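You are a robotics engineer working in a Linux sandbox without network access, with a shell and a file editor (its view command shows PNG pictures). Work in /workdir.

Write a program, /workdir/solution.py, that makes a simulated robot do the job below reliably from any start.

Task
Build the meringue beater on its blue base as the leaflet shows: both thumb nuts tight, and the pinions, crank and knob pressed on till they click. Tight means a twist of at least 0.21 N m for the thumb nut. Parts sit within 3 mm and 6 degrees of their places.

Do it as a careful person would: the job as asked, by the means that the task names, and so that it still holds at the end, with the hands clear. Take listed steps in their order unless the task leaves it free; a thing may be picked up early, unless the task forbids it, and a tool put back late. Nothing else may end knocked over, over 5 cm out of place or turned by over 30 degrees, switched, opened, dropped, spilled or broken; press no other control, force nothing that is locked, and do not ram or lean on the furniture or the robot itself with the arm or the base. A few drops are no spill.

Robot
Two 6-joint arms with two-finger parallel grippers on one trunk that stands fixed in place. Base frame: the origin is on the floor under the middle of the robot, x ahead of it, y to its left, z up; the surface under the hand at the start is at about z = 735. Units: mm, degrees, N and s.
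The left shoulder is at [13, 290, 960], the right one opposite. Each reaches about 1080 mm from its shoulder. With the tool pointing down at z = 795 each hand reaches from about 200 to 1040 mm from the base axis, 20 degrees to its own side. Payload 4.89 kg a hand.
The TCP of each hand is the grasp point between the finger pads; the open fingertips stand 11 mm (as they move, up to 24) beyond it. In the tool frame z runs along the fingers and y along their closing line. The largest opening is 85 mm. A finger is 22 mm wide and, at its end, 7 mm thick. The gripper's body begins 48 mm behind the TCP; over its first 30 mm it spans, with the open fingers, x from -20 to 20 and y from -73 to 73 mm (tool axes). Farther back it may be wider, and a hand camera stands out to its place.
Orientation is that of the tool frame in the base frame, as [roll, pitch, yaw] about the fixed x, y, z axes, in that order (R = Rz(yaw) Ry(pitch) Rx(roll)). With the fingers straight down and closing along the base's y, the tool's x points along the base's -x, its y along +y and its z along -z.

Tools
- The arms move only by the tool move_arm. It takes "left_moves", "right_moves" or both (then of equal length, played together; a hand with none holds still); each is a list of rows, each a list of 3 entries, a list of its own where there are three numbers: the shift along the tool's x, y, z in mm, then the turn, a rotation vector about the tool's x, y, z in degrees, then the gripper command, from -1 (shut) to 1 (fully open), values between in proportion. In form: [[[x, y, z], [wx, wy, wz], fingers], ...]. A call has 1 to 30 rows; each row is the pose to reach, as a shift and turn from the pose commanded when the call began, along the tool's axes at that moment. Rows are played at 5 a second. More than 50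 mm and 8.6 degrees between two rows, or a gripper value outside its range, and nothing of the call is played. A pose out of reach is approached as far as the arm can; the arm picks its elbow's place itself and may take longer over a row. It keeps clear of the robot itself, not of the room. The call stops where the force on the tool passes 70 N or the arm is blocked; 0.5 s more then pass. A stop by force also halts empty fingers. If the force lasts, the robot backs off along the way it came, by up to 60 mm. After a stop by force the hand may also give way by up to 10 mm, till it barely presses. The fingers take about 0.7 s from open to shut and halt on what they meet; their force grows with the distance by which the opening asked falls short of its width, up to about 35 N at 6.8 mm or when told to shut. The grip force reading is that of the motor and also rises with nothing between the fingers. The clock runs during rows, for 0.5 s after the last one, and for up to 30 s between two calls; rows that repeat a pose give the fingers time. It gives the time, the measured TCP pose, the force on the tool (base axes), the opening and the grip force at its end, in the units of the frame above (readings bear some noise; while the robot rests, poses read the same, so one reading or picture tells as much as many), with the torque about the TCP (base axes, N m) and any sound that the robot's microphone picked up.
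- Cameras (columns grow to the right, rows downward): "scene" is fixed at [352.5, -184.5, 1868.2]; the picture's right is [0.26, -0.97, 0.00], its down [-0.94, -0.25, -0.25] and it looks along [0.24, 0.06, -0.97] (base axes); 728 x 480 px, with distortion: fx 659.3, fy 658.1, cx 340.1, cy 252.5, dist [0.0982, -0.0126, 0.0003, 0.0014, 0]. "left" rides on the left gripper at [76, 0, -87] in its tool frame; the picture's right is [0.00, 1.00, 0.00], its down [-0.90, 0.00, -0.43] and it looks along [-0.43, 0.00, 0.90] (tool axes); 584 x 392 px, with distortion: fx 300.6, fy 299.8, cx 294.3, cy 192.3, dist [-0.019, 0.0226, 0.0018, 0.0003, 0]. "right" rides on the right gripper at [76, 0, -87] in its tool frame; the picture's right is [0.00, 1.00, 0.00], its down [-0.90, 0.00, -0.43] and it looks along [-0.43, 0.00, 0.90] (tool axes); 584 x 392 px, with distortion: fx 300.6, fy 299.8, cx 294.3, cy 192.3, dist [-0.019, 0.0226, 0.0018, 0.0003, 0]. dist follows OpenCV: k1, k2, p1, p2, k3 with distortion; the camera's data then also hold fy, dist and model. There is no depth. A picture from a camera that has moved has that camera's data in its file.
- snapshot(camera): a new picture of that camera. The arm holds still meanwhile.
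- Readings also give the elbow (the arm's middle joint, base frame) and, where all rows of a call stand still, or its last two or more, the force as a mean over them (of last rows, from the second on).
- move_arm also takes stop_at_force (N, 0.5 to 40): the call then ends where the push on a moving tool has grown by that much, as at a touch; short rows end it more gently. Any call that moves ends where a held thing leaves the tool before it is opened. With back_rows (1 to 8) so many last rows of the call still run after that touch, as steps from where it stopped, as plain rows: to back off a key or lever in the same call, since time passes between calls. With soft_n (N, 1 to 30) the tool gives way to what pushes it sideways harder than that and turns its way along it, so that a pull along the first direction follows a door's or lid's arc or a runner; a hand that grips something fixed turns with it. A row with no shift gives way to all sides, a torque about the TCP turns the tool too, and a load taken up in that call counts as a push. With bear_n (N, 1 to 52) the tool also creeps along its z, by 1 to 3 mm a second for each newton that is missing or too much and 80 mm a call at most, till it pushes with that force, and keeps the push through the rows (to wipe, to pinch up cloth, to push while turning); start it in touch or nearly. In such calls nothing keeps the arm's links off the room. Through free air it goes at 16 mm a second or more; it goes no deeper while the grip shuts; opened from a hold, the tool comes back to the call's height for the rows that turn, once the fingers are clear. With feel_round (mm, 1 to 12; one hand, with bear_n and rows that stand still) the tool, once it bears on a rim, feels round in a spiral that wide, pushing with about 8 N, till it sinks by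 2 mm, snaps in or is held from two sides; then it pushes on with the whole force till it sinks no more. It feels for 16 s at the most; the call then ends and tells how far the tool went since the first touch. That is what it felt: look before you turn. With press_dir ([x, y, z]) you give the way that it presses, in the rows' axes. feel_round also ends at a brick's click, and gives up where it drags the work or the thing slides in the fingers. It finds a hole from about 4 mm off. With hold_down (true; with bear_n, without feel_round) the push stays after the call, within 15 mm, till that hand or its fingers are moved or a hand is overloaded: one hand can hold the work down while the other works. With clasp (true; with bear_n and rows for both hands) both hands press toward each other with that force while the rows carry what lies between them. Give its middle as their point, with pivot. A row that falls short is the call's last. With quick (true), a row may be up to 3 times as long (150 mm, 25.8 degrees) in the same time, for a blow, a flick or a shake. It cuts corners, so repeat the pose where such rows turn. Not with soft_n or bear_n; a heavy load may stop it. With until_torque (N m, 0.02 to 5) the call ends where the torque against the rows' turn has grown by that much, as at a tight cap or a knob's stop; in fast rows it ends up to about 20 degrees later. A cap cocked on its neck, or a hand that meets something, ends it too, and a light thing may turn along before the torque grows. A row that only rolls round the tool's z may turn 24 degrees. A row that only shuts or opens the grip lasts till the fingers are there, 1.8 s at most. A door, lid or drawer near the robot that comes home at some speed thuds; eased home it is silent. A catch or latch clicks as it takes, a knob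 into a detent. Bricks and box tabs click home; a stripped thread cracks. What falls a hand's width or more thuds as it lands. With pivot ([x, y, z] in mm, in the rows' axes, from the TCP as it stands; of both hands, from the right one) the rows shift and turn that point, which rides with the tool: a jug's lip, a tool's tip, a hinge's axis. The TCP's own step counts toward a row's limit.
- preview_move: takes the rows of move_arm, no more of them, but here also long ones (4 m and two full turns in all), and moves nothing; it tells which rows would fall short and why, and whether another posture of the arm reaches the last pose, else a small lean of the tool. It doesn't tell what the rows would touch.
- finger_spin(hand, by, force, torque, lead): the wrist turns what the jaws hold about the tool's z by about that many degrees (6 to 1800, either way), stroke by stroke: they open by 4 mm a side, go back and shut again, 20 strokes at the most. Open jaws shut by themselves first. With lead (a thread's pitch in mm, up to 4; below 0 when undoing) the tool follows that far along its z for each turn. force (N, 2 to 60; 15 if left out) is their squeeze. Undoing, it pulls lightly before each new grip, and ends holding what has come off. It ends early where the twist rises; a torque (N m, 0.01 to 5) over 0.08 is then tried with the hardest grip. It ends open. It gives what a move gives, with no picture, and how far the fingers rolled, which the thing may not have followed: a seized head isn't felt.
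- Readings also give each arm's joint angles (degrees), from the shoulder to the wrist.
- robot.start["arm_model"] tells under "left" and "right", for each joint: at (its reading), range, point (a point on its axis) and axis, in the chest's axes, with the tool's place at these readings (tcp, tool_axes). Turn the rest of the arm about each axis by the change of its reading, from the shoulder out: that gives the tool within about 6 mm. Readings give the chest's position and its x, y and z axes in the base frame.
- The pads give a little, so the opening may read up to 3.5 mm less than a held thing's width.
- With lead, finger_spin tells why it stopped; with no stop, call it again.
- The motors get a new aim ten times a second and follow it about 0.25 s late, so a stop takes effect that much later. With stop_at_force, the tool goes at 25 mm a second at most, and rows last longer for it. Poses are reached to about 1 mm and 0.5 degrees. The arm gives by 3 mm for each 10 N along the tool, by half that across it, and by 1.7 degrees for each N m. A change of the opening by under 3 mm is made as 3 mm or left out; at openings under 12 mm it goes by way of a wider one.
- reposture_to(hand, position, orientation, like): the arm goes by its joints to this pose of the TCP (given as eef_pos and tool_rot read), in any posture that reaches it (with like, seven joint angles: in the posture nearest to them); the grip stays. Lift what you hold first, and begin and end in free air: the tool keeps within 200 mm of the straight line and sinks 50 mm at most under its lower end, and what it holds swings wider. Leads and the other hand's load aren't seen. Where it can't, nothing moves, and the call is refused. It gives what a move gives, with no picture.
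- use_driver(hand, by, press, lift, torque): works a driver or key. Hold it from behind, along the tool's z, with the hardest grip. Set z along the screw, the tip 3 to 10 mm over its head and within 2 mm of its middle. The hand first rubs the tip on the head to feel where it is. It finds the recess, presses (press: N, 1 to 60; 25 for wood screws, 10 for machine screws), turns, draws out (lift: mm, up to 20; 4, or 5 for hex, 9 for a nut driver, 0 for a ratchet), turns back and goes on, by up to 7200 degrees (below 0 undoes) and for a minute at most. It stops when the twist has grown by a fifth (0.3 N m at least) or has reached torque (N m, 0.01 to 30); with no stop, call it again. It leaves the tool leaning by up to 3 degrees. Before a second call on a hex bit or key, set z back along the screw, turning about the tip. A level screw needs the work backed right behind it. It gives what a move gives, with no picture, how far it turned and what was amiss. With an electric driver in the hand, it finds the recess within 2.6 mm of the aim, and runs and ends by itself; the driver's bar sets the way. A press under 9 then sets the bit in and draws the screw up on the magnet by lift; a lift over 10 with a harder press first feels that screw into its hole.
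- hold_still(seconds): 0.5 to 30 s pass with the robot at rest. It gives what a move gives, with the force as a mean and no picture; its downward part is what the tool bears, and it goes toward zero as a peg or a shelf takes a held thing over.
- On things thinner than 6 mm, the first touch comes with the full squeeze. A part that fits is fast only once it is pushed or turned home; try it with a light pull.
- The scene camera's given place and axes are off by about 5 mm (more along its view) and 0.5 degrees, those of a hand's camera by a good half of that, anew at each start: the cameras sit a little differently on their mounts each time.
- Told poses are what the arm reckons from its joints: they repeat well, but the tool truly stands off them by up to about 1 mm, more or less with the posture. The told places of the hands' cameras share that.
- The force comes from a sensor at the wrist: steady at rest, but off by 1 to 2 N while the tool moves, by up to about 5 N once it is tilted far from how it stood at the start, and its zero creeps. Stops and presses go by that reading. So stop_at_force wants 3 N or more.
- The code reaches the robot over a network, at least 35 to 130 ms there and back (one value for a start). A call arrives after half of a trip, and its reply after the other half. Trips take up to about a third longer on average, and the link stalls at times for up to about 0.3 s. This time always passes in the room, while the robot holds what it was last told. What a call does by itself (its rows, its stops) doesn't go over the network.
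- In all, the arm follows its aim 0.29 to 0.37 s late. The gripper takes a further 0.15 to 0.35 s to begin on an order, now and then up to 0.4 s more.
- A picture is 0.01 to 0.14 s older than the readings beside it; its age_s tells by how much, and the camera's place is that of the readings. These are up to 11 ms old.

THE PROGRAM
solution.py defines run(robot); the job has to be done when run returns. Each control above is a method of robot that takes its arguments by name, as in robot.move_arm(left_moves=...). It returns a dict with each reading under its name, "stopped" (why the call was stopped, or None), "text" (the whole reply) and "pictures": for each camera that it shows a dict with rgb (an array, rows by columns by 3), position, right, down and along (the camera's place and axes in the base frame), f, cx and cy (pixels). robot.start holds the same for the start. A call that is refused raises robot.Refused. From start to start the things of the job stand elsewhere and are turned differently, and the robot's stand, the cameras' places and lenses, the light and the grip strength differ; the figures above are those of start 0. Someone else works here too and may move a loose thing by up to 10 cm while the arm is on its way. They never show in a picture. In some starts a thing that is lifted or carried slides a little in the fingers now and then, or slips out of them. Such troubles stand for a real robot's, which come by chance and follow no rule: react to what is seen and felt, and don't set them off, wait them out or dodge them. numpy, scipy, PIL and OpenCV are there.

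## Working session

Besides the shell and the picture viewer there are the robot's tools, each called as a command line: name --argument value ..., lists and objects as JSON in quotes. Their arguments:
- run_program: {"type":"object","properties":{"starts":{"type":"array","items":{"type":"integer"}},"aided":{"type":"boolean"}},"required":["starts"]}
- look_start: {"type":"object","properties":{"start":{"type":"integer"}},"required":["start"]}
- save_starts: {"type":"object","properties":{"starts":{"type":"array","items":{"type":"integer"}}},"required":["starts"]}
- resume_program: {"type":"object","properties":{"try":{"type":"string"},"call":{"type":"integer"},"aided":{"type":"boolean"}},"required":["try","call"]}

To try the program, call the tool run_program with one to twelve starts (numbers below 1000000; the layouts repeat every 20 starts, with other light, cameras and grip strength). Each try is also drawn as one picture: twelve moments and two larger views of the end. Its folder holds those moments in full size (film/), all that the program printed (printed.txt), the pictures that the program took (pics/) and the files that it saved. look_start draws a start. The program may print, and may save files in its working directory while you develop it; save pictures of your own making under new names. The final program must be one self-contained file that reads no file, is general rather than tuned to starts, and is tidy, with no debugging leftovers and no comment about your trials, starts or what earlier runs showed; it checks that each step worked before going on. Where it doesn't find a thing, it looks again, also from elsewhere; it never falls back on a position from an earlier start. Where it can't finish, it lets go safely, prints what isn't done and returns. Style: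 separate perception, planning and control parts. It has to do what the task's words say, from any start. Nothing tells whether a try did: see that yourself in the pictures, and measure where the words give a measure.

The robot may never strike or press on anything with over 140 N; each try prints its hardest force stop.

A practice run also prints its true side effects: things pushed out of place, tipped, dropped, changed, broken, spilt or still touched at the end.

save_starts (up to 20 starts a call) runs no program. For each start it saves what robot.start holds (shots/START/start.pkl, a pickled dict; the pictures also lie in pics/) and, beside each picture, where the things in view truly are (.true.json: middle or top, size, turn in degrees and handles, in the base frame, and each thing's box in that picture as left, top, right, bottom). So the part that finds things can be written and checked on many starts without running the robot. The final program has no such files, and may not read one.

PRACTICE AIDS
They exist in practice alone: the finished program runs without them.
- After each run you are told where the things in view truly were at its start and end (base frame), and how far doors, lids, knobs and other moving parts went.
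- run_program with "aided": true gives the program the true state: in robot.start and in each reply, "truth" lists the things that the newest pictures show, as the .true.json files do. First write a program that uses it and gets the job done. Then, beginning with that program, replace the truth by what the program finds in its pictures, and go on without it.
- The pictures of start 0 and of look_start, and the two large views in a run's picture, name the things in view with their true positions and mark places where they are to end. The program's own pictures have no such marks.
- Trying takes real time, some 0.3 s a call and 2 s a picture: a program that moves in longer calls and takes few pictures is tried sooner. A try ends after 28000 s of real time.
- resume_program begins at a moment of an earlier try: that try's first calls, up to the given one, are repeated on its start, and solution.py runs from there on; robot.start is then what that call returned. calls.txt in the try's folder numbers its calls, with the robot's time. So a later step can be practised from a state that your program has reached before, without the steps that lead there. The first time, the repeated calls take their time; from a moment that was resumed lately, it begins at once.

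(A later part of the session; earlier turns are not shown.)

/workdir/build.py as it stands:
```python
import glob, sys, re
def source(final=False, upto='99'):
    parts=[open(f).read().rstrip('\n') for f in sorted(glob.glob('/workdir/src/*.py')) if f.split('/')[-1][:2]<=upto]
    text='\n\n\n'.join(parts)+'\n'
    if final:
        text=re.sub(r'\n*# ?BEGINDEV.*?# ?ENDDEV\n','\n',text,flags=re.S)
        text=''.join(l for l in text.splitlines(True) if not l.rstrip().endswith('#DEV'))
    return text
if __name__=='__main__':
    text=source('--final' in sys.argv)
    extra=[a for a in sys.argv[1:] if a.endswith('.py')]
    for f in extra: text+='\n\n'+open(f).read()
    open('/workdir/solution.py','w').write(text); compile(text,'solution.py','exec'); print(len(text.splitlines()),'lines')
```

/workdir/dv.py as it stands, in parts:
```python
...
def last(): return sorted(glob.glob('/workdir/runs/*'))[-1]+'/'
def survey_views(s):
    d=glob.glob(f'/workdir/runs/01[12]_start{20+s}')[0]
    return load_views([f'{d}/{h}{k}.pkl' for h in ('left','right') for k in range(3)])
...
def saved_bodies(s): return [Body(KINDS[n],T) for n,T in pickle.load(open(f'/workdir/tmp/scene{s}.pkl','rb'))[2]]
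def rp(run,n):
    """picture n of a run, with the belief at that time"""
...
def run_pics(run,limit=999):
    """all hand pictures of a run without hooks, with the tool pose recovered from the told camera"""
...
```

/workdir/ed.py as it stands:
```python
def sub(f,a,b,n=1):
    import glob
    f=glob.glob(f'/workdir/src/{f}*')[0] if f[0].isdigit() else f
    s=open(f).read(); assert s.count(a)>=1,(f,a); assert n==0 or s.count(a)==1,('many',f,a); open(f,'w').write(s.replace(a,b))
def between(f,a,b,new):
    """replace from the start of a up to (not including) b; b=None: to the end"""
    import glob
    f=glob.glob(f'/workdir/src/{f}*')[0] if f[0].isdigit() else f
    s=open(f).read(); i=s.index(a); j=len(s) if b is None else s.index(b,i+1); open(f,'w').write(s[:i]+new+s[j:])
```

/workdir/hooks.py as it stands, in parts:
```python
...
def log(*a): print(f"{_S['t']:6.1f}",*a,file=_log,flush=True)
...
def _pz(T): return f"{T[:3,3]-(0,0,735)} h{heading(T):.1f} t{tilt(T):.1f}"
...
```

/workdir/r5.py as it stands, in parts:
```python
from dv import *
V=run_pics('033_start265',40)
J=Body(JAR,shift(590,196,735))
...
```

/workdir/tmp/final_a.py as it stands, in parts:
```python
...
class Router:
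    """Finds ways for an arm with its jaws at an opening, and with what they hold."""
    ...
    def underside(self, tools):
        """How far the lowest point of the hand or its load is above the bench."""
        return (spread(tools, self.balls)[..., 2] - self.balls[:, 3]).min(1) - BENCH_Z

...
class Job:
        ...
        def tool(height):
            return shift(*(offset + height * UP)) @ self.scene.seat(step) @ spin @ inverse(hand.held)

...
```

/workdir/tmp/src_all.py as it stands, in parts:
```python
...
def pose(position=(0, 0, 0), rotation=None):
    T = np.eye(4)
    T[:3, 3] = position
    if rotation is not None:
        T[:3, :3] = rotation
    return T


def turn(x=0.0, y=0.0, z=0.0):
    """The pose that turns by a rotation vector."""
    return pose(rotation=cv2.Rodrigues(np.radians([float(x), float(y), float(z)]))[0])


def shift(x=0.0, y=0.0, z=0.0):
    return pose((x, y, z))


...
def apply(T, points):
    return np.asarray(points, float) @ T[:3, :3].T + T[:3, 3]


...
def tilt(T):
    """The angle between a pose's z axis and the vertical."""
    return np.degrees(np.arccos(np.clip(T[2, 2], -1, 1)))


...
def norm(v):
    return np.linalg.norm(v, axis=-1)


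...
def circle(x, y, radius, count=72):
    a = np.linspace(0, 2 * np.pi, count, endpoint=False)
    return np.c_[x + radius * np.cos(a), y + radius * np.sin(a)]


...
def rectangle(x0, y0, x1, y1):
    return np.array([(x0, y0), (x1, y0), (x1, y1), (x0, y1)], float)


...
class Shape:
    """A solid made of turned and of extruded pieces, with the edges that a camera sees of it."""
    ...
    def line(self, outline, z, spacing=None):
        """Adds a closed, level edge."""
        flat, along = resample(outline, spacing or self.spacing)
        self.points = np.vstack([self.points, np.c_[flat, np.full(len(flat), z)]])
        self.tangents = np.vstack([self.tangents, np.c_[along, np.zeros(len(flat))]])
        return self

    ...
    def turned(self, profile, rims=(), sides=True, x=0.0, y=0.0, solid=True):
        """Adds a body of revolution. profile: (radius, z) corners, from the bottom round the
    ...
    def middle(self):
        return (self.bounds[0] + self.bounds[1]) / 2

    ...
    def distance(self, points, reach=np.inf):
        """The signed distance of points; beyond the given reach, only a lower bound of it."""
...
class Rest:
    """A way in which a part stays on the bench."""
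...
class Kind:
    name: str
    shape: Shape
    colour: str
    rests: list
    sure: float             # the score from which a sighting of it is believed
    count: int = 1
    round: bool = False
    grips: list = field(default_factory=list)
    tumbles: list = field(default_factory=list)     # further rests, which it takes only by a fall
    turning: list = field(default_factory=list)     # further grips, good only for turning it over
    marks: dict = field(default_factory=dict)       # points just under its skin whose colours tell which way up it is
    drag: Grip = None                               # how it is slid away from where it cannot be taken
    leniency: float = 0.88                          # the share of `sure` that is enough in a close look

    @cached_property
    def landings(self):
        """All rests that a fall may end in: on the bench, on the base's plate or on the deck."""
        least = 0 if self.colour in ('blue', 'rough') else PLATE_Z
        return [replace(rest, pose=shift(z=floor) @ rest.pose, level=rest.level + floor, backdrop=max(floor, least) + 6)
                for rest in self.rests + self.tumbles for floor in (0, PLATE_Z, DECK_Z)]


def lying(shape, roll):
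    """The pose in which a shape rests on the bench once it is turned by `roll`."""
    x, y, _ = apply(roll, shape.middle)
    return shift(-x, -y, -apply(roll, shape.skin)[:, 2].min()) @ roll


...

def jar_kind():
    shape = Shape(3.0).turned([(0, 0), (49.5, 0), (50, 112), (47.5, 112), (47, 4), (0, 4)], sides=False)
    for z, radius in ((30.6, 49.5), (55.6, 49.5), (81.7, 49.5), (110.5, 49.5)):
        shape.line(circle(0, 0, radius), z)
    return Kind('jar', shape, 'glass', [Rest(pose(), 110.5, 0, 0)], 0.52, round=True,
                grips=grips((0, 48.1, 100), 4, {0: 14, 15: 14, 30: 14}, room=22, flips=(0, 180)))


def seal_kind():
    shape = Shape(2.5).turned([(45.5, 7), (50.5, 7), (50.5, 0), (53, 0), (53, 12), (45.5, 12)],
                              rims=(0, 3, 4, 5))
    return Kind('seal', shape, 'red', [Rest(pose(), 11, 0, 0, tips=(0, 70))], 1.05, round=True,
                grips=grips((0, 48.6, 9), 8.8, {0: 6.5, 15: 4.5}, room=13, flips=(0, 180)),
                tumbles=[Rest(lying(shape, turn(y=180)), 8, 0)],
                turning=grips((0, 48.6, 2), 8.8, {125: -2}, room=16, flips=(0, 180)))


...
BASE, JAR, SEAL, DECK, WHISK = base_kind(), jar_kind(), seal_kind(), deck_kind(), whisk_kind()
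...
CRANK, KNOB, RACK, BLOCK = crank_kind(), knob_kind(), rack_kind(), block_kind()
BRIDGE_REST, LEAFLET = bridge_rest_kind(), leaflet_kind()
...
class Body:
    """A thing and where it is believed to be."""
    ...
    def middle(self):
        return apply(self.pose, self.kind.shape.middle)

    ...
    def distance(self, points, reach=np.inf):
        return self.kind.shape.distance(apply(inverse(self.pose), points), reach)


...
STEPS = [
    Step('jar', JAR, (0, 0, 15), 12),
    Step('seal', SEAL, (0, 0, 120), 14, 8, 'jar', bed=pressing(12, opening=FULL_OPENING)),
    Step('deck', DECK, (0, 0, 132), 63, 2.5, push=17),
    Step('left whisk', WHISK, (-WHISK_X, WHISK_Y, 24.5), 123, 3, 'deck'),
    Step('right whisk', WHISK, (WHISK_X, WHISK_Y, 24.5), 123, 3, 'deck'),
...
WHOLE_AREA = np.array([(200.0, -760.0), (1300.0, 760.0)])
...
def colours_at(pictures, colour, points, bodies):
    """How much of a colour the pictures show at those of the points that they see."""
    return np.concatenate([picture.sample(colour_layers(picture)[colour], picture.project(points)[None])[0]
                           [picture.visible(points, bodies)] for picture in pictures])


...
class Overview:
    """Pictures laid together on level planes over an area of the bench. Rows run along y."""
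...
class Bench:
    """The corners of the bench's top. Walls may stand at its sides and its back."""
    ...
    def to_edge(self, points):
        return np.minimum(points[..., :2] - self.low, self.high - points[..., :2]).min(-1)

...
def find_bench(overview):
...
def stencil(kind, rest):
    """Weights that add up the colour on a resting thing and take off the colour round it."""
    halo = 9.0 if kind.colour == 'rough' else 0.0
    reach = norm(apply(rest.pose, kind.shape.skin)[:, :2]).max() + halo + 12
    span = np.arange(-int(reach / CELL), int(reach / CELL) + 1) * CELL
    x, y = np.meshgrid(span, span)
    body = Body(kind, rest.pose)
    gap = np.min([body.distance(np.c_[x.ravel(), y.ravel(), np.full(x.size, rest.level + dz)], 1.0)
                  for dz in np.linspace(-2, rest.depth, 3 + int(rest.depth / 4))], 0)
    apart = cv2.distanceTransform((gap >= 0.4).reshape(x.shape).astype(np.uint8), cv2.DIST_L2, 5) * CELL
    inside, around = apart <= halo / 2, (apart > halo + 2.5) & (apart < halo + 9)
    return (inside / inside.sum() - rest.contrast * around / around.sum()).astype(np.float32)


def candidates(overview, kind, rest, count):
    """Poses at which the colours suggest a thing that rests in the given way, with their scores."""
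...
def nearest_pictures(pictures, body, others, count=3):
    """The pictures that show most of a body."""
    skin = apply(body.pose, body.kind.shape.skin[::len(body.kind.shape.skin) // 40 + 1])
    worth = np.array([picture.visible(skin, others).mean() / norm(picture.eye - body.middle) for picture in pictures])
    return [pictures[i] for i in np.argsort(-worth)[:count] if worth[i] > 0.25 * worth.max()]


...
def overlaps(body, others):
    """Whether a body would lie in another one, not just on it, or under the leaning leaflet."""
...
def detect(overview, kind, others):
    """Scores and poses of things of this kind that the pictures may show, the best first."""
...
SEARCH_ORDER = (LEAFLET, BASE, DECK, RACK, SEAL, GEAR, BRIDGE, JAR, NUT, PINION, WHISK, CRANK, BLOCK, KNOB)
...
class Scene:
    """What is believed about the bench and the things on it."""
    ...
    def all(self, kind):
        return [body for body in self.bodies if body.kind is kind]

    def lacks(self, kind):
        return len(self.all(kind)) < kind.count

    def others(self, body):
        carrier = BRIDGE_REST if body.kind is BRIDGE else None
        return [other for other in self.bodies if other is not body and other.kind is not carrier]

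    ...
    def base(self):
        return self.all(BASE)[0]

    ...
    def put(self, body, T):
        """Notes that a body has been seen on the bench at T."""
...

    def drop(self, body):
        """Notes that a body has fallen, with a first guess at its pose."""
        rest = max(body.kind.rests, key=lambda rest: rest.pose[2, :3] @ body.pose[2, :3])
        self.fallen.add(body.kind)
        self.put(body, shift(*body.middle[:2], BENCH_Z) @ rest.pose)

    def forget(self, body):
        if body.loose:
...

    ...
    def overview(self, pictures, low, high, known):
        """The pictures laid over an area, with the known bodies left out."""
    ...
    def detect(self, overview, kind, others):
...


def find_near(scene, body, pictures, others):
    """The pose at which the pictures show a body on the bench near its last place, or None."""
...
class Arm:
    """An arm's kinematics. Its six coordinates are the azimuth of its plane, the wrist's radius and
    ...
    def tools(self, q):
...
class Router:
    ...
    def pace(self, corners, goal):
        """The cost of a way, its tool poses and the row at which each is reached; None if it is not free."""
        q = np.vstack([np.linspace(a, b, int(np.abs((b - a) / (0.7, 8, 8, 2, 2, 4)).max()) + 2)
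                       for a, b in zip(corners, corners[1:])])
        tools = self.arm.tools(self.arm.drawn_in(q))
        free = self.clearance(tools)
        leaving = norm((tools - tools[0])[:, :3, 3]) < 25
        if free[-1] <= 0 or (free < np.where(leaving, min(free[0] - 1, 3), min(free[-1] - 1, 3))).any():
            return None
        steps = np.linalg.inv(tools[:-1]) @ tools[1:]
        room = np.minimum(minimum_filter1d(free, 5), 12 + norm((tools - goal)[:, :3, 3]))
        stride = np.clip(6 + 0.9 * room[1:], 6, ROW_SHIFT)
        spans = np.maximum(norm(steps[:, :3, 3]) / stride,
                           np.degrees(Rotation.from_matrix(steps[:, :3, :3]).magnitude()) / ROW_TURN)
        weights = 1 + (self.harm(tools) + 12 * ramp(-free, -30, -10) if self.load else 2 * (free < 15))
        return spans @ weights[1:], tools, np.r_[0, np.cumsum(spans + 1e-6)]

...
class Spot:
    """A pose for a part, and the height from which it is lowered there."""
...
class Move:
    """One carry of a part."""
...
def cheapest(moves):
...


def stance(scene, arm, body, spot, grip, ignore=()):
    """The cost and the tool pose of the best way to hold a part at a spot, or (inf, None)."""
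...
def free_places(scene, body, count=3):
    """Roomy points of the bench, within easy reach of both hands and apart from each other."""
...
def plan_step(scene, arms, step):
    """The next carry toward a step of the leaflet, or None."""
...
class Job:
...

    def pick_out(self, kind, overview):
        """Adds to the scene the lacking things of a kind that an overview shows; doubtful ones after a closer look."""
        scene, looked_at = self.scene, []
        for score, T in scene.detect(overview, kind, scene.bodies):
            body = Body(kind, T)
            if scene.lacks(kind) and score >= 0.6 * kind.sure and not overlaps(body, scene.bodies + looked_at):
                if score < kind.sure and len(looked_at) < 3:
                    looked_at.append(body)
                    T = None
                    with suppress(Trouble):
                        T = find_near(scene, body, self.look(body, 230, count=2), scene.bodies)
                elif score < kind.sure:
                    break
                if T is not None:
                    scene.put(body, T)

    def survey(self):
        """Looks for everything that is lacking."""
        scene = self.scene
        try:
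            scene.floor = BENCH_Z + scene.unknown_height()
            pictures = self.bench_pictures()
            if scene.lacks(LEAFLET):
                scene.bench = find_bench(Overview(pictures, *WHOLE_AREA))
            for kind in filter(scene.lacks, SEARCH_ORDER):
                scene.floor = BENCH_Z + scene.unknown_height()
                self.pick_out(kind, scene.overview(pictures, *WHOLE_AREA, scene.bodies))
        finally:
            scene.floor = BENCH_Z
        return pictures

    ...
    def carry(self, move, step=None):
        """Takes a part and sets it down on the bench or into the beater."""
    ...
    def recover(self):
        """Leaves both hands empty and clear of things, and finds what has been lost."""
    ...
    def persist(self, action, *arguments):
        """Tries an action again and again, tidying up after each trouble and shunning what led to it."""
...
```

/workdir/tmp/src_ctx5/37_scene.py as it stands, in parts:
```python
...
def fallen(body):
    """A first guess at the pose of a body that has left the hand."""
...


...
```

View /workdir/tmp/a.png

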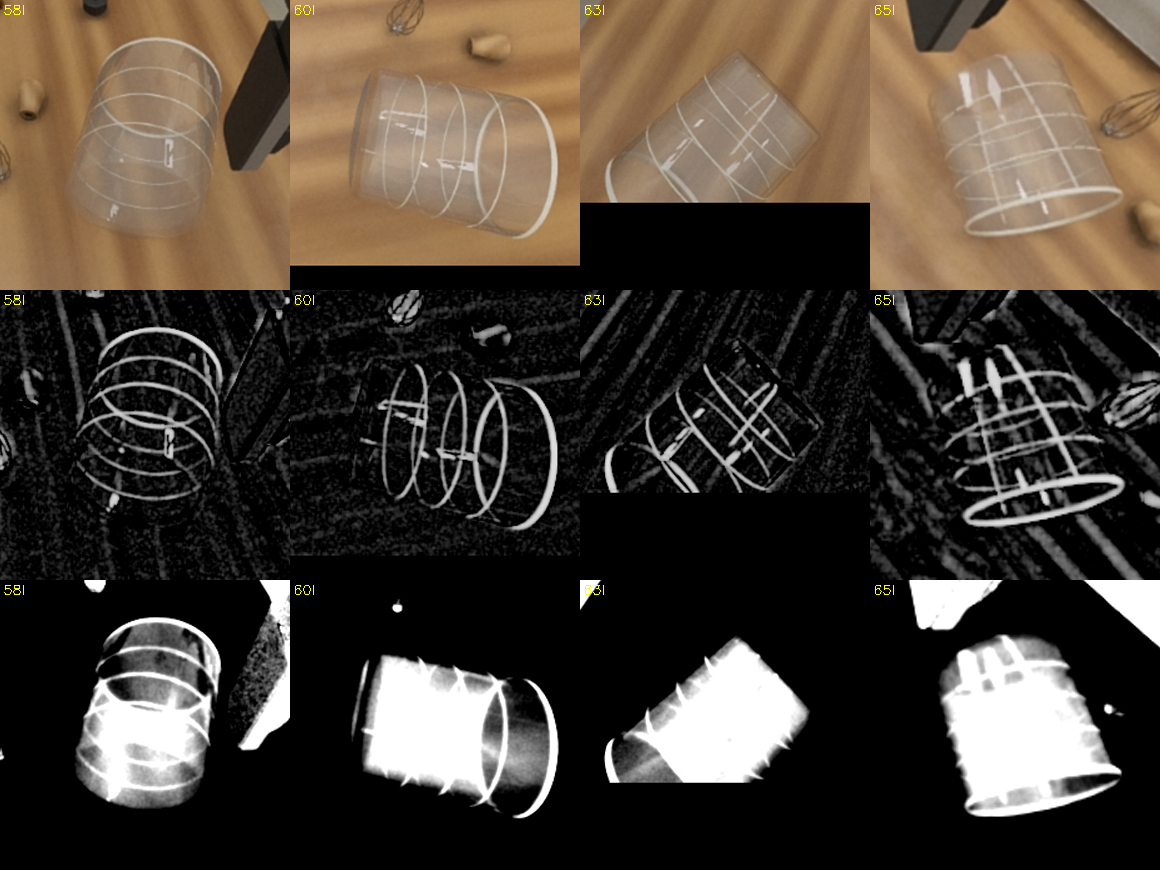

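```bash
cd /workdir && python3 - <<'EOF'
from ed import *
sub('20',"""    leniency: float = 0.88 ""","""    patch: Shape = None                             # what shows its colour, where not all of it does
    leniency: float = 0.88 """)
between('20','def jar_kind','def seal_kind','''def jar_kind():
    shape = Shape(3.0).turned([(0, 0), (49.5, 0), (50, 112), (47.5, 112), (47, 4), (0, 4)], sides=False)
    hoops = Shape()
    for z in (30.6, 55.6, 81.7, 110.5):
        shape.line(circle(0, 0, 49.5), z)
        hoops.turned(rectangle(47.5, z - 1.5, 50, z + 1.5))
    return Kind('jar', shape, 'glass', [Rest(pose(), 110.5, 0, 0)], 0.52, round=True,
                grips=grips((0, 48.1, 100), 4, {0: 14, 15: 14, 30: 14}, room=22, flips=(0, 180)),
                tumbles=[Rest(lying(shape, turn(y=90)), 97.5, depth=3)],
                turning=grips((0, 47, 100), 6, {45: 12}, room=20, flips=(0, 180)), patch=hoops)


''')
sub('35',"""    body = Body(kind, rest.pose)
    gap = np.min(""","""    body = Body(replace(kind, shape=kind.patch or kind.shape), rest.pose)
    gap = np.min(""")
EOF
cat > r6.py <<'EOF'
from dv import *
V=run_pics('033_start265',40); N={v.n:v for v in V}
sc=Scene(); sc.bench=find_bench(Overview(V[:6],*WHOLE_AREA)); sc.bodies=[b for b in saved_bodies(5) if b.kind is not JAR]; sc.fallen.add(JAR)
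i=[v.n for v in V].index(63)+1
for P,area in (([N[55],N[58]],(np.array([450,110]),np.array([850,510]))),([N[60],N[63]],(np.array([450,110]),np.array([850,510]))),(V[i:i+6],WHOLE_AREA),(V[i+6:i+12],WHOLE_AREA),(V[i+12:i+18],WHOLE_AREA)):
    t=time.time(); ov=sc.overview(P,*area,sc.bodies)
    print([f'{s:.2f}@{Body(JAR,T).middle[:2].round()}' for s,T in candidates(ov,JAR,JAR.landings[3],4)])
    print('  ',[f'{s:.2f}@{Body(JAR,T).middle.round()} ax{T[:3,2]}' for s,T in sc.detect(ov,JAR,sc.bodies)[:2]],round(time.time()-t))
EOF
python3 r6.py | head -c 3000; cat mc.py | head -40
```

```text
['0.30@[589. 195.]', '0.24@[575. 173.]', '0.18@[561. 121.]', '0.17@[603. 217.]']
   ['0.76@[590. 196. 785.] ax[-0.41 -0.91 -0.  ]', '0.50@[557. 123. 785.] ax[0.4  0.91 0.  ]'] 2
['0.31@[587. 197.]', '0.22@[565. 121.]', '0.18@[589. 197.]', '0.18@[553. 157.]']
   ['0.80@[590. 196. 785.] ax[-0.41 -0.91 -0.  ]', '0.59@[557. 124. 785.] ax[0.41 0.91 0.  ]'] 2
['0.30@[590. 196.]', '0.23@[554. 182.]', '0.22@[1008.  594.]', '0.22@[1008.  594.]']
   ['0.81@[589. 197. 785.] ax[-0.41 -0.91  0.  ]', '0.40@[1009.  600.  785.] ax[-1. -0. -0.]'] 7
['0.35@[590. 196.]', '0.23@[ 512. -286.]', '0.23@[554. 186.]', '0.22@[ 512. -286.]']
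   ['0.84@[590. 196. 785.] ax[-0.42 -0.91 -0.  ]'] 8
['0.38@[586. 198.]', '0.24@[564. 150.]', '0.23@[586. 198.]', '0.23@[ 502. -272.]']
   ['0.89@[589. 196. 785.] ax[-0.41 -0.91 -0.  ]', '0.37@[ 502. -264.  785.] ax[ 1.   0.1 -0. ]'] 6
from p1 import *
import collections
arms=[Arm(1),Arm(-1)]
def stages(s):
    sc,_=scene_of(s)
    if sc.bench.low[0]<230: sc.bench.low[0]=235
    if out_of_reach(arms,sc.base.pose)>0: sc.base.pose=tow_goal(sc,arms)
    for st in STEPS:
        b=max([b for b in sc.all(st.kind) if b.loose],key=lambda b:-b.middle[0])
        yield sc,st,b
        b.pose=sc.seat(st); sc.build_in(st,b)
def pickable(sc,b,gs,ignore=()):
    return lifts_freely(sc,b,ignore) and any(np.isfinite(stance(sc,a,b,Spot(b.pose),g,ignore)[0]) for g in gs for a in arms)
if __name__=='__main__':
  cnt=collections.Counter(); bad=[]
  for s in map(int,sys.argv[1:]):
    rng=np.random.default_rng(s)
    for sc,st,b in stages(s):
        T0=b.pose; k=b.kind
        for mode in 'mmmfff':
            for _ in range(30):
                a=rng.uniform(0,6.283); r=rng.uniform(50,100) if mode=='m' else rng.uniform(0,150); c=Body(k,T0).middle
                if mode=='m': T=shift(r*np.cos(a),r*np.sin(a))@T0
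                else:
                    rs=[x for x in k.rests+k.tumbles if (x.risk or 0)<3 and x.pose[2,3]!=16]
                    T=shift(c[0]+r*np.cos(a),c[1]+r*np.sin(a),735)@turn(z=rng.uniform(0,360))@rs[rng.integers(len(rs))].pose
                if mode=='m' and k is BRIDGE: T=shift(z=735-T[2,3])@T
                P=apply(T,k.shape.skin); o=[x for x in sc.bodies if x is not b]
                if min(x.distance(P).min() for x in o)>1 and sc.bench.to_edge(P).min()>2 and not overlaps(Body(k,T),o): break
            b.pose=T; gs=k.grips+(k.turning if mode=='f' else []); cr=[f for g in k.grips+k.turning for f in g.cramped()]
            res='ok' if pickable(sc,b,gs) else 'cramped' if pickable(sc,b,cr) else 'blocker' if pickable(sc,b,gs+cr,[x for x in o if x.loose]) else 'drag' if plan_drag(sc,arms,b) else 'NONE'
            cnt[mode,res]+=1
            if res=='NONE':
                near=sorted((round(x.distance(P).min()),x.kind.name) for x in o if not x.loose)[:2]
                print(s,mode,k.name,b.middle[:2].round(),f't{tilt(T):.0f}',near,'wall',round(sc.bench.to_walls(P).min()),flush=True)
                bad.append((s,st.name,T))
        b.pose=T0
  print(dict(cnt)); pickle.dump(bad,open(f'tmp/bad{sys.argv[1]}.pkl','wb'))
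```

```bash
cd /workdir && cat > r7.py <<'EOF'
from dv import *
import multiprocessing as mp
def one(d):
    s=int(d.split('start')[1]); truth=saved_bodies(s%20)
    V=survey_views(s-20) if s<40 else run_pics(d.split('/')[-1],6)
    k=[b for b in truth if b.kind is KNOB][0]; o=[b for b in truth if b is not k]
    f=lambda b: np.mean([0,*colours_at(nearest_pictures(V,b,[]),'foreign',apply(b.pose,KNOB.shape.skin),[b]+[x for x in o if norm(x.middle-b.middle)>70])])
    spots=[apply(b.pose,(0,0,25)) for b in truth if b.kind is WHISK and tilt(b.pose)>30]+[apply(b.pose,(10,0,8)) for b in truth if b.kind is CRANK]
    return s,f(k),[round(f(Body(KNOB,shift(*p[:2],735)@KNOB.rests[0].pose)),2) for p in spots]
D={}
for d in sorted(glob.glob('runs/0[123]*_start*')):
    if d[5:8] in('011','012') or int(d[5:8])>=22 and len(glob.glob(d+'/pics/*.json'))>9: D[d.split('start')[1]]=d
with mp.Pool(2) as p: R=p.map(one,list(D.values()),1)
print('true',[(s,round(float(a),2)) for s,a,_ in sorted(R,key=lambda r:-r[1])[:10]]); print('false',np.percentile(sum([r[2] for r in R],[]),[0,5,10,25,50]))
EOF
python3 r7.py | head -c 3000
```

```text
true [(26, 0.32), (261, 0.05), (268, 0.04), (21, 0.02), (39, 0.02), (241, 0.02), (266, 0.02), (28, 0.01), (29, 0.01), (251, 0.01)]
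false [0.23 0.31 0.32 0.36 0.4 ]
```

```bash
cd /workdir && python3 - <<'EOF'
from ed import *
between('60','    def pick_out','    def survey','''    def pick_out(self, kind, pictures):
        """Adds to the scene the lacking things of a kind that the pictures show; doubtful ones after a closer look."""
        scene, looked_at = self.scene, []
        known = scene.surer_than(kind)
        for score, T in scene.detect(scene.overview(pictures, *WHOLE_AREA, known), kind, known):
            body, known = Body(kind, T), scene.surer_than(kind)
            if scene.lacks(kind) and score >= 0.6 * kind.sure and not overlaps(body, known + looked_at):
                if score < kind.sure and len(looked_at) < 3:
                    looked_at.append(body)
                    T = None
                    with suppress(Trouble):
                        T = find_near(scene, body, self.look(body, 230, count=2), known)
                elif score < kind.sure:
                    break
                if T is not None:
                    scene.discover(body, T)

''')
sub('60',"self.pick_out(kind, scene.overview(pictures, *WHOLE_AREA, scene.bodies))","self.pick_out(kind, pictures)")
sub('37','''    def drop(self, body):''','''    def surer_than(self, kind):
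        """The bodies that cannot be a lacking thing of this kind, mistaken for a less distinct part."""
        later = () if kind in self.fallen else SEARCH_ORDER[SEARCH_ORDER.index(kind) + 1:]
        return [body for body in self.bodies if not (body.loose and body.kind in later)]

    def discover(self, body, T):
        """Notes a new body at T, and forgets what it has been mistaken for."""
        self.put(body, T)
        surer = self.surer_than(body.kind)
        self.bodies = [other for other in self.bodies if other in surer or not overlaps(other, [body])]

    def drop(self, body):''')
EOF
cat > r8.py <<'EOF'
from dv import *
V=[rp('034_start271',n) for n in range(10,16)]; sc=rp('034_start271',20).scene
j=Job.__new__(Job); j.scene=sc; j.bench_pictures=lambda: V
def look(b,*a,**k): print('look',b.kind.name,b.middle); return nearest_pictures(V,b,[],2)
j.look=look
j.survey(); print([(b.kind.name,b.middle[:2].round().tolist()) for b in sc.bodies if b.kind in (WHISK,KNOB,CRANK)])
arms=[Arm(1),Arm(-1)]
for s in range(0,20,2):
    sc=Scene(); sc.bodies=saved_bodies(s); sc.bench=Bench(np.array([sc.base.middle[0]-450,-680]),np.array([sc.all(LEAFLET)[0].middle[0]+130,740])); sc.fallen.add(JAR); b=sc.all(JAR)[0]; c=b.middle; rng=np.random.default_rng(s); out=[]
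    for _ in range(3):
        for _ in range(99):
            a=rng.uniform(0,360); b.pose=shift(*(c[:2]+rng.uniform(-130,130,2)),735)@turn(z=a)@JAR.tumbles[0].pose; P=apply(b.pose,JAR.shape.skin)
            if min(x.distance(P).min() for x in sc.others(b))>1 and sc.bench.to_edge(P).min()>2: break
        m=plan_step(sc,arms,STEPS[0])
        out.append(f'{b.middle[:2].round()} a{a:.0f} '+(f'{m.body.kind.name} lean{m.grip.lean} c{m.cost:.0f} {"seat" if m.spot.seat else "bench"}' if m else 'NONE'))
    print(s,' | '.join(out),flush=True)
EOF
time python3 r8.py | head -c 4000
```

```text
look whisk [786.49 216.14 752.29]
[('whisk', [798.0, 287.0]), ('crank', [725.0, -363.0]), ('whisk', [787.0, 216.0]), ('knob', [843.0, 60.0])]
0 [417.  30.] a229 NONE | [356. 209.] a309 jar lean30 c10 seat | [457.  27.] a108 jar lean30 c11 seat
2 [663. 248.] a94 jar lean30 c10 seat | [759. 146.] a156 jar lean30 c10 seat | [634. 126.] a141 jar lean30 c9 seat
4 [517. 495.] a340 jar lean45 c16 bench | [542. 339.] a29 jar lean45 c16 bench | [429. 468.] a289 jar lean30 c11 seat
6 [659. 104.] a194 jar lean30 c9 seat | [655. 185.] a243 jar lean30 c11 seat | [582.  62.] a283 jar lean30 c11 seat
8 [673.  60.] a118 jar lean30 c9 seat | [513.   5.] a158 jar lean30 c14 seat | [479.  44.] a172 NONE
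10 [498. 243.] a344 jar lean30 c13 seat | [524. 280.] a307 jar lean45 c15 bench | [528. 101.] a186 jar lean45 c15 bench
12 [428. -18.] a65 jar lean30 c10 seat | [367. 155.] a241 jar lean30 c10 seat | [337.  63.] a309 jar lean30 c10 seat
14 [668.  82.] a310 jar lean30 c11 seat | [688.  61.] a274 jar lean45 c17 bench | [645.  49.] a321 jar lean30 c11 seat
16 [ 443. -177.] a204 NONE | [ 492. -196.] a125 jar lean30 c9 seat | [511.  48.] a56 jar lean30 c10 seat
18 [728. 192.] a232 jar lean30 c14 seat | [744. 102.] a225 jar lean30 c10 seat | [736. 212.] a198 jar lean45 c28 bench
real	1m14.227s
user	1m12.820s
sys	0m0.155s
```

```bash
cd /workdir && cat > topple.py <<'EOF'
def _build(j):
    j.persist(j.take_stock); sc=j.scene; b=sc.all(JAR)[0]; g45=[g for g in JAR.turning]
    want=int(abs(b.middle[1]))%2
    opts=[]
    for place in free_places(sc,b):
        for a in ((300,330,30,60) if want else (90,120,240,270)):
            spot=Spot(shift(*place)@turn(z=a)@JAR.tumbles[0].pose)
            for arm in j.arms:
                for g in g45: opts.append(Move(stance(sc,arm,b,spot,g)[0]+stance(sc,arm,b,Spot(b.pose),g)[0],b,arm,g,None,spot))
    m=cheapest(opts)
    try: j.carry(m)
    except Trouble: j.recover()
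    log('LAID',_pz(b.pose)); sc.fallen.add(JAR); sc.forget(b)
    j.persist(j.fit_part, STEPS[0]); j.done.append(STEPS[0])
Job.build=_build
EOF
python3 build.py hooks.py topple.py
```

```text
2697 lines
```

run_program --starts '[265,264,262,267]' --aided true

```text
start 265: the program ran to its end; ended at 142 s after 47 calls; force stops 0; side effects: none; picture: runs/035_start265/film.png
truly, at the start (base frame, mm): beater base middle [806.0, -86.0, 829.0], turned -83.0 degrees; beater jar middle [647.0, 317.0, 791.0], turned 111.0 degrees; jar seal middle [835.0, 111.0, 741.0], turned -99.0 degrees; gear deck middle [888.0, -359.0, 752.0], turned -84.0 degrees; beater whisk middle [710.0, 170.0, 805.0], turned -161.0 degrees; beater whisk middle [878.0, 35.0, 759.0], turned 52.0 degrees; red drive gear middle [516.0, -167.0, 763.0], turned 131.0 degrees; gear bridge middle [781.0, -340.0, 754.0], turned -90.0 degrees; brass pinion middle [694.0, -72.0, 743.0], turned -25.0 degrees; brass pinion middle [607.0, -138.0, 743.0], turned 130.0 degrees; thumb nut middle [648.0, -388.0, 743.0], turned 168.0 degrees; thumb nut middle [580.0, -39.0, 743.0], turned 38.0 degrees; beater crank middle [575.0, -287.0, 744.0], turned 88.0 degrees; wooden crank knob middle [670.0, 92.0, 746.0], turned 74.0 degrees; whisk rack middle [835.0, 255.0, 800.0], turned -90.0 degrees; gear block middle [687.0, -275.0, 744.0], turned -90.0 degrees
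truly, at the end (base frame, mm): beater base middle [806.0, -86.0, 829.0], turned -83.0 degrees; beater jar middle [603.0, 323.0, 785.0], turned -149.0 degrees; jar seal middle [835.0, 111.0, 741.0], turned -99.0 degrees; gear deck middle [888.0, -359.0, 752.0], turned -84.0 degrees; beater whisk middle [710.0, 170.0, 805.0], turned -161.0 degrees; beater whisk middle [878.0, 35.0, 759.0], turned 52.0 degrees; red drive gear middle [516.0, -167.0, 763.0], turned 131.0 degrees; gear bridge middle [781.0, -340.0, 754.0], turned -90.0 degrees; brass pinion middle [694.0, -72.0, 743.0], turned -25.0 degrees; brass pinion middle [607.0, -138.0, 743.0], turned 130.0 degrees; thumb nut middle [648.0, -388.0, 743.0], turned 168.0 degrees; thumb nut middle [580.0, -39.0, 743.0], turned 38.0 degrees; beater crank middle [575.0, -287.0, 744.0], turned 88.0 degrees; wooden crank knob middle [670.0, 92.0, 746.0], turned 74.0 degrees
Trouble: the left hand has no free way.
Trouble: the left hand has no free way.
Trouble: the left hand has no free way.
Trouble: the left hand has no free way.
Trouble: the left hand has no free way.
Trouble: the left hand has no free way.
Trouble: the left hand has no free way.
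Trouble: the left hand has no free way.
Trouble: the left hand has no free way.
Trouble: the left hand has no free way.
Trouble: the left hand has no free way.
Trouble: the left hand has no free way.
Trouble: the left hand has no free way.
Trouble: the left hand has no free way.
Gave up: the left hand has no free way.
Not done: jar, seal, deck, left whisk, right whisk, left pinion, right pinion, drive gear, bridge, left thumb nut, right thumb nut, crank, knob.
sim 142s cpu 55s pics 14

start 264: the program ran to its end; ended at 162 s after 60 calls; force stops 0; side effects: none; picture: runs/035_start264/film.png
truly, at the start (base frame, mm): beater base middle [700.0, -33.0, 829.0], turned -91.0 degrees; beater jar middle [513.0, 371.0, 791.0], turned 79.0 degrees; jar seal middle [679.0, 190.0, 741.0], turned -88.0 degrees; gear deck middle [737.0, -310.0, 752.0], turned -85.0 degrees; beater whisk middle [490.0, 217.0, 805.0], turned 7.0 degrees; beater whisk middle [695.0, 372.0, 805.0], turned -41.0 degrees; red drive gear middle [447.0, -35.0, 763.0], turned 51.0 degrees; gear bridge middle [615.0, -298.0, 754.0], turned -84.0 degrees; brass pinion middle [461.0, -156.0, 743.0], turned 165.0 degrees; brass pinion middle [531.0, 143.0, 743.0], turned -9.0 degrees; thumb nut middle [420.0, -211.0, 743.0], turned -52.0 degrees; thumb nut middle [462.0, -336.0, 743.0], turned 21.0 degrees; beater crank middle [570.0, -51.0, 744.0], turned 33.0 degrees; wooden crank knob middle [568.0, 23.0, 746.0], turned -5.0 degrees; bridge rest middle [610.0, -299.0, 743.0], turned -84.0 degrees; gear block middle [537.0, -225.0, 744.0], turned -90.0 degrees
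truly, at the end (base frame, mm): beater base middle [700.0, -33.0, 829.0], turned -91.0 degrees; beater jar middle [402.0, 122.0, 785.0], turned 31.0 degrees; jar seal middle [679.0, 190.0, 741.0], turned -88.0 degrees; gear deck middle [737.0, -310.0, 752.0], turned -85.0 degrees; beater whisk middle [490.0, 217.0, 805.0], turned 7.0 degrees; beater whisk middle [695.0, 372.0, 805.0], turned -41.0 degrees; red drive gear middle [447.0, -35.0, 763.0], turned 51.0 degrees; gear bridge middle [615.0, -298.0, 754.0], turned -84.0 degrees; brass pinion middle [461.0, -156.0, 743.0], turned 165.0 degrees; brass pinion middle [531.0, 143.0, 743.0], turned -9.0 degrees; thumb nut middle [420.0, -211.0, 743.0], turned -52.0 degrees; thumb nut middle [462.0, -336.0, 743.0], turned 21.0 degrees; beater crank middle [570.0, -51.0, 744.0], turned 33.0 degrees; wooden crank knob middle [568.0, 23.0, 746.0], turned -5.0 degrees
Trouble: the right hand has no free way.
Trouble: the right hand has no free way.
Trouble: the right hand has no free way.
Trouble: the right hand has no free way.
Trouble: the right hand has no free way.
Trouble: the right hand has no free way.
Trouble: the right hand has no free way.
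Trouble: the right hand has no free way.
Trouble: the right hand has no free way.
Trouble: the right hand has no free way.
Trouble: the right hand has no free way.
Trouble: the right hand has no free way.
Trouble: the right hand has no free way.
Trouble: the right hand has no free way.
Gave up: the right hand has no free way.
Not done: jar, seal, deck, left whisk, right whisk, left pinion, right pinion, drive gear, bridge, left thumb nut, right thumb nut, crank, knob.
sim 162s cpu 52s pics 16

start 262: the program ran to its end; ended at 106 s after 35 calls; force stops 0; side effects: none; picture: runs/035_start262/film.png
truly, at the start (base frame, mm): beater base middle [823.0, -26.0, 829.0], turned -89.0 degrees; beater jar middle [716.0, 166.0, 791.0], turned -84.0 degrees; jar seal middle [887.0, 164.0, 741.0], turned -93.0 degrees; gear deck middle [890.0, -285.0, 752.0], turned -90.0 degrees; beater whisk middle [923.0, 236.0, 805.0], turned -117.0 degrees; beater whisk middle [733.0, 262.0, 805.0], turned -87.0 degrees; red drive gear middle [607.0, -424.0, 763.0], turned 162.0 degrees; gear bridge middle [774.0, -271.0, 754.0], turned -78.0 degrees; brass pinion middle [555.0, 74.0, 743.0], turned -98.0 degrees; brass pinion middle [710.0, 67.0, 743.0], turned 72.0 degrees; thumb nut middle [616.0, 8.0, 743.0], turned 83.0 degrees; thumb nut middle [694.0, -82.0, 743.0], turned 106.0 degrees; beater crank middle [594.0, -49.0, 744.0], turned -158.0 degrees; wooden crank knob middle [497.0, 185.0, 746.0], turned -154.0 degrees; bridge rest middle [769.0, -272.0, 743.0], turned -78.0 degrees; gear block middle [687.0, -225.0, 744.0], turned -90.0 degrees
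truly, at the end (base frame, mm): beater base middle [823.0, -26.0, 829.0], turned -89.0 degrees; beater jar middle [544.0, -201.0, 785.0], turned -31.0 degrees; jar seal middle [887.0, 164.0, 741.0], turned -93.0 degrees; gear deck middle [890.0, -285.0, 752.0], turned -90.0 degrees; beater whisk middle [923.0, 236.0, 805.0], turned -117.0 degrees; beater whisk middle [733.0, 262.0, 805.0], turned -87.0 degrees; red drive gear middle [607.0, -424.0, 763.0], turned 162.0 degrees; gear bridge middle [774.0, -271.0, 754.0], turned -78.0 degrees; brass pinion middle [555.0, 74.0, 743.0], turned -98.0 degrees; brass pinion middle [710.0, 67.0, 743.0], turned 72.0 degrees; thumb nut middle [616.0, 8.0, 743.0], turned 83.0 degrees; thumb nut middle [694.0, -82.0, 743.0], turned 106.0 degrees; beater crank middle [594.0, -49.0, 744.0], turned -158.0 degrees; wooden crank knob middle [497.0, 185.0, 746.0], turned -154.0 degrees
Trouble: the left hand has no free way.
Trouble: the left hand has no free way.
Trouble: the left hand has no free way.
Trouble: the left hand has no free way.
Trouble: the left hand has no free way.
Trouble: the left hand has no free way.
Trouble: the left hand has no free way.
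Trouble: the left hand has no free way.
Trouble: the left hand has no free way.
Trouble: the left hand has no free way.
Trouble: the left hand has no free way.
Trouble: the left hand has no free way.
Trouble: the left hand has no free way.
Trouble: the left hand has no free way.
Gave up: the left hand has no free way.
Not done: jar, seal, deck, left whisk, right whisk, left pinion, right pinion, drive gear, bridge, left thumb nut, right thumb nut, crank, knob.
sim 106s cpu 41s pics 10

start 267: the program ran to its end; ended at 117 s after 42 calls; force stops 0; side effects: none; picture: runs/035_start267/film.png
truly, at the start (base frame, mm): beater base middle [762.0, -101.0, 829.0], turned 170.0 degrees; beater jar middle [454.0, 202.0, 791.0], turned 58.0 degrees; jar seal middle [763.0, 97.0, 741.0], turned -6.0 degrees; gear deck middle [836.0, -299.0, 752.0], turned -86.0 degrees; beater whisk middle [805.0, 375.0, 805.0], turned -165.0 degrees; beater whisk middle [598.0, 8.0, 805.0], turned 146.0 degrees; red drive gear middle [598.0, -400.0, 763.0], turned -153.0 degrees; gear bridge middle [707.0, -349.0, 754.0], turned -88.0 degrees; brass pinion middle [686.0, 195.0, 743.0], turned 157.0 degrees; brass pinion middle [534.0, -252.0, 743.0], turned -104.0 degrees; thumb nut middle [551.0, -173.0, 743.0], turned -75.0 degrees; thumb nut middle [555.0, -121.0, 743.0], turned -63.0 degrees; beater crank middle [603.0, -188.0, 744.0], turned -87.0 degrees; wooden crank knob middle [617.0, 277.0, 746.0], turned 68.0 degrees; bridge rest middle [702.0, -349.0, 743.0], turned -88.0 degrees; gear block middle [637.0, -275.0, 744.0], turned -90.0 degrees
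truly, at the end (base frame, mm): beater base middle [762.0, -101.0, 829.0], turned 170.0 degrees; beater jar middle [477.0, -21.0, 785.0], turned -1.0 degrees; jar seal middle [763.0, 97.0, 741.0], turned -6.0 degrees; gear deck middle [836.0, -299.0, 752.0], turned -86.0 degrees; beater whisk middle [805.0, 375.0, 805.0], turned -165.0 degrees; beater whisk middle [598.0, 8.0, 805.0], turned 146.0 degrees; red drive gear middle [598.0, -400.0, 763.0], turned -153.0 degrees; gear bridge middle [707.0, -349.0, 754.0], turned -88.0 degrees; brass pinion middle [686.0, 195.0, 743.0], turned 157.0 degrees; brass pinion middle [534.0, -252.0, 743.0], turned -104.0 degrees; thumb nut middle [551.0, -173.0, 743.0], turned -75.0 degrees; thumb nut middle [555.0, -121.0, 743.0], turned -63.0 degrees; beater crank middle [603.0, -188.0, 744.0], turned -87.0 degrees; wooden crank knob middle [617.0, 277.0, 746.0], turned 68.0 degrees
Trouble: the right hand has no free way.
Trouble: the right hand has no free way.
Trouble: the right hand has no free way.
Trouble: the right hand has no free way.
Trouble: the right hand has no free way.
Trouble: the right hand has no free way.
Trouble: the right hand has no free way.
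Trouble: the right hand has no free way.
Trouble: the right hand has no free way.
Trouble: the right hand has no free way.
Trouble: the right hand has no free way.
Trouble: the right hand has no free way.
Trouble: the right hand has no free way.
Trouble: the right hand has no free way.
Gave up: the right hand has no free way.
Not done: jar, seal, deck, left whisk, right whisk, left pinion, right pinion, drive gear, bridge, left thumb nut, right thumb nut, crank, knob.
sim 117s cpu 45s pics 12
```

```bash
cd /workdir && cp tmp/final_a.py solution.py; for s in 262 264; do grep -v detect runs/035_start$s/log.txt | cut -c1-190 | sed -n '3,24p' | grep -v "recover\|no free"; echo; done; cat > r9.py <<'EOF'
from dv import *
v=rp('035_start262',9); sc=v.scene; print(Router(sc,Arm(1),26).underside((shift(z=-45)@v.tool@shift(z=-60))[None]))
EOF
python3 r9.py
```

```text
  20.8 front -0.57
  20.8 CARRY jar L lean 45 cost 6 from [715.3 165.6] to [ 512.  -248.5   50. ] h60.0 t90.0
  69.9    p8 refit [-0.2  0.1  0.2] [-0.  -0.  -1.7] [715.9 165.3   0.3] h-2.1 t0.1
  76.8    shut 7.1
  76.8   took jar lean 45 l [692.  124.6 844. ] w7.1 F[-0.5  3.6  2.6] load [715.7 165.4   0.5] h-3.8 t0.1
  85.3    p9 in hand [ 3.5 -0.  -2.3] [-0. -0. -0.] sup 0.33
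  90.3    touch short 2.1 l [ 605.  -175.9  801.2] w7.1 F[-0.6  0.9 -3.8] load [ 512.  -248.6   50.3] h-167.0 t90.4
  90.3   let go l [ 605.  -175.9  801.2] w7.1 F[-0.6  0.9 -3.8] load [ 512.  -248.6   50.3] h-167.0 t90.4
  95.4 LAID [ 512.  -248.5   50. ] h37.9 t90.0

  79.8    OFF [2.8 1.3 0. ] [563.6 -67.1 878.1] 19 time: 79.8|left_eef_pos: [563.6, -67.1, 878.1]|left_tool_rot: [-179.8, 0.1, 77.0]|left_ft_force: [-0.7, -0.2, 1.1]|left_wrist_torque: [0.03
 101.1    OFF [1.5 0.5 3.2] [563.7  35.6 877.8] 19 time: 101.1|left_eef_pos: [310.0, 450.6, 1080.3]|left_tool_rot: [179.8, -0.4, -180.0]|left_ft_force: [-0.6, 0.0, 0.3]|left_wrist_torque: [0
 103.1 front -0.36
 103.1 CARRY jar R lean 45 cost 6 from [513. 370.] to [372.  168.5  50. ] h-60.0 t90.0
 122.4    p14 refit [-0.  -0.   0.1] [ 0.  -0.1  1.1] [514.2 370.1   0.2] h0.2 t0.1
 129.3    shut 6.9
 129.3   took jar lean 45 r [468.8 385.  844.3] w6.9 F[ 1.  -1.3 -0.7] load [514.2 370.    0.3] h1.2 t0.2
 138.9    p15 in hand [ 3.   0.  -2.9] [ 0. -0. -0.] sup 0.34
 144.3    touch short 2.4 r [466.9  97.5 788.9] w6.9 F[-1.  -1.9 -3.8] load [372.  169.   49.2] h-150.2 t89.8
 144.3   let go r [466.9  97.5 788.9] w6.9 F[-1.  -1.9 -3.8] load [372.  169.   49.2] h-150.2 t89.8
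 149.7 LAID [372.  168.5  50. ] h-150.0 t90.0

[82.34]
```

```bash
cd /workdir && python3 - <<'EOF'
from ed import *
sub('40',"""        leaving = norm((tools - tools[0])[:, :3, 3]) < 25
        if free[-1] <= 0 or (free < np.where(leaving, min(free[0] - 1, 3), min(free[-1] - 1, 3))).any():
""","""        gone = norm((tools - tools[0])[:, :3, 3]) - 25
        needed = np.where(gone < 0, free[0], np.minimum(free[0] + gone / 2, free[-1])) - 1
        if free[-1] <= 0 or (free < np.minimum(needed, 3)).any():
""")
EOF
python3 build.py hooks.py topple.py
```

```text
2698 lines
```

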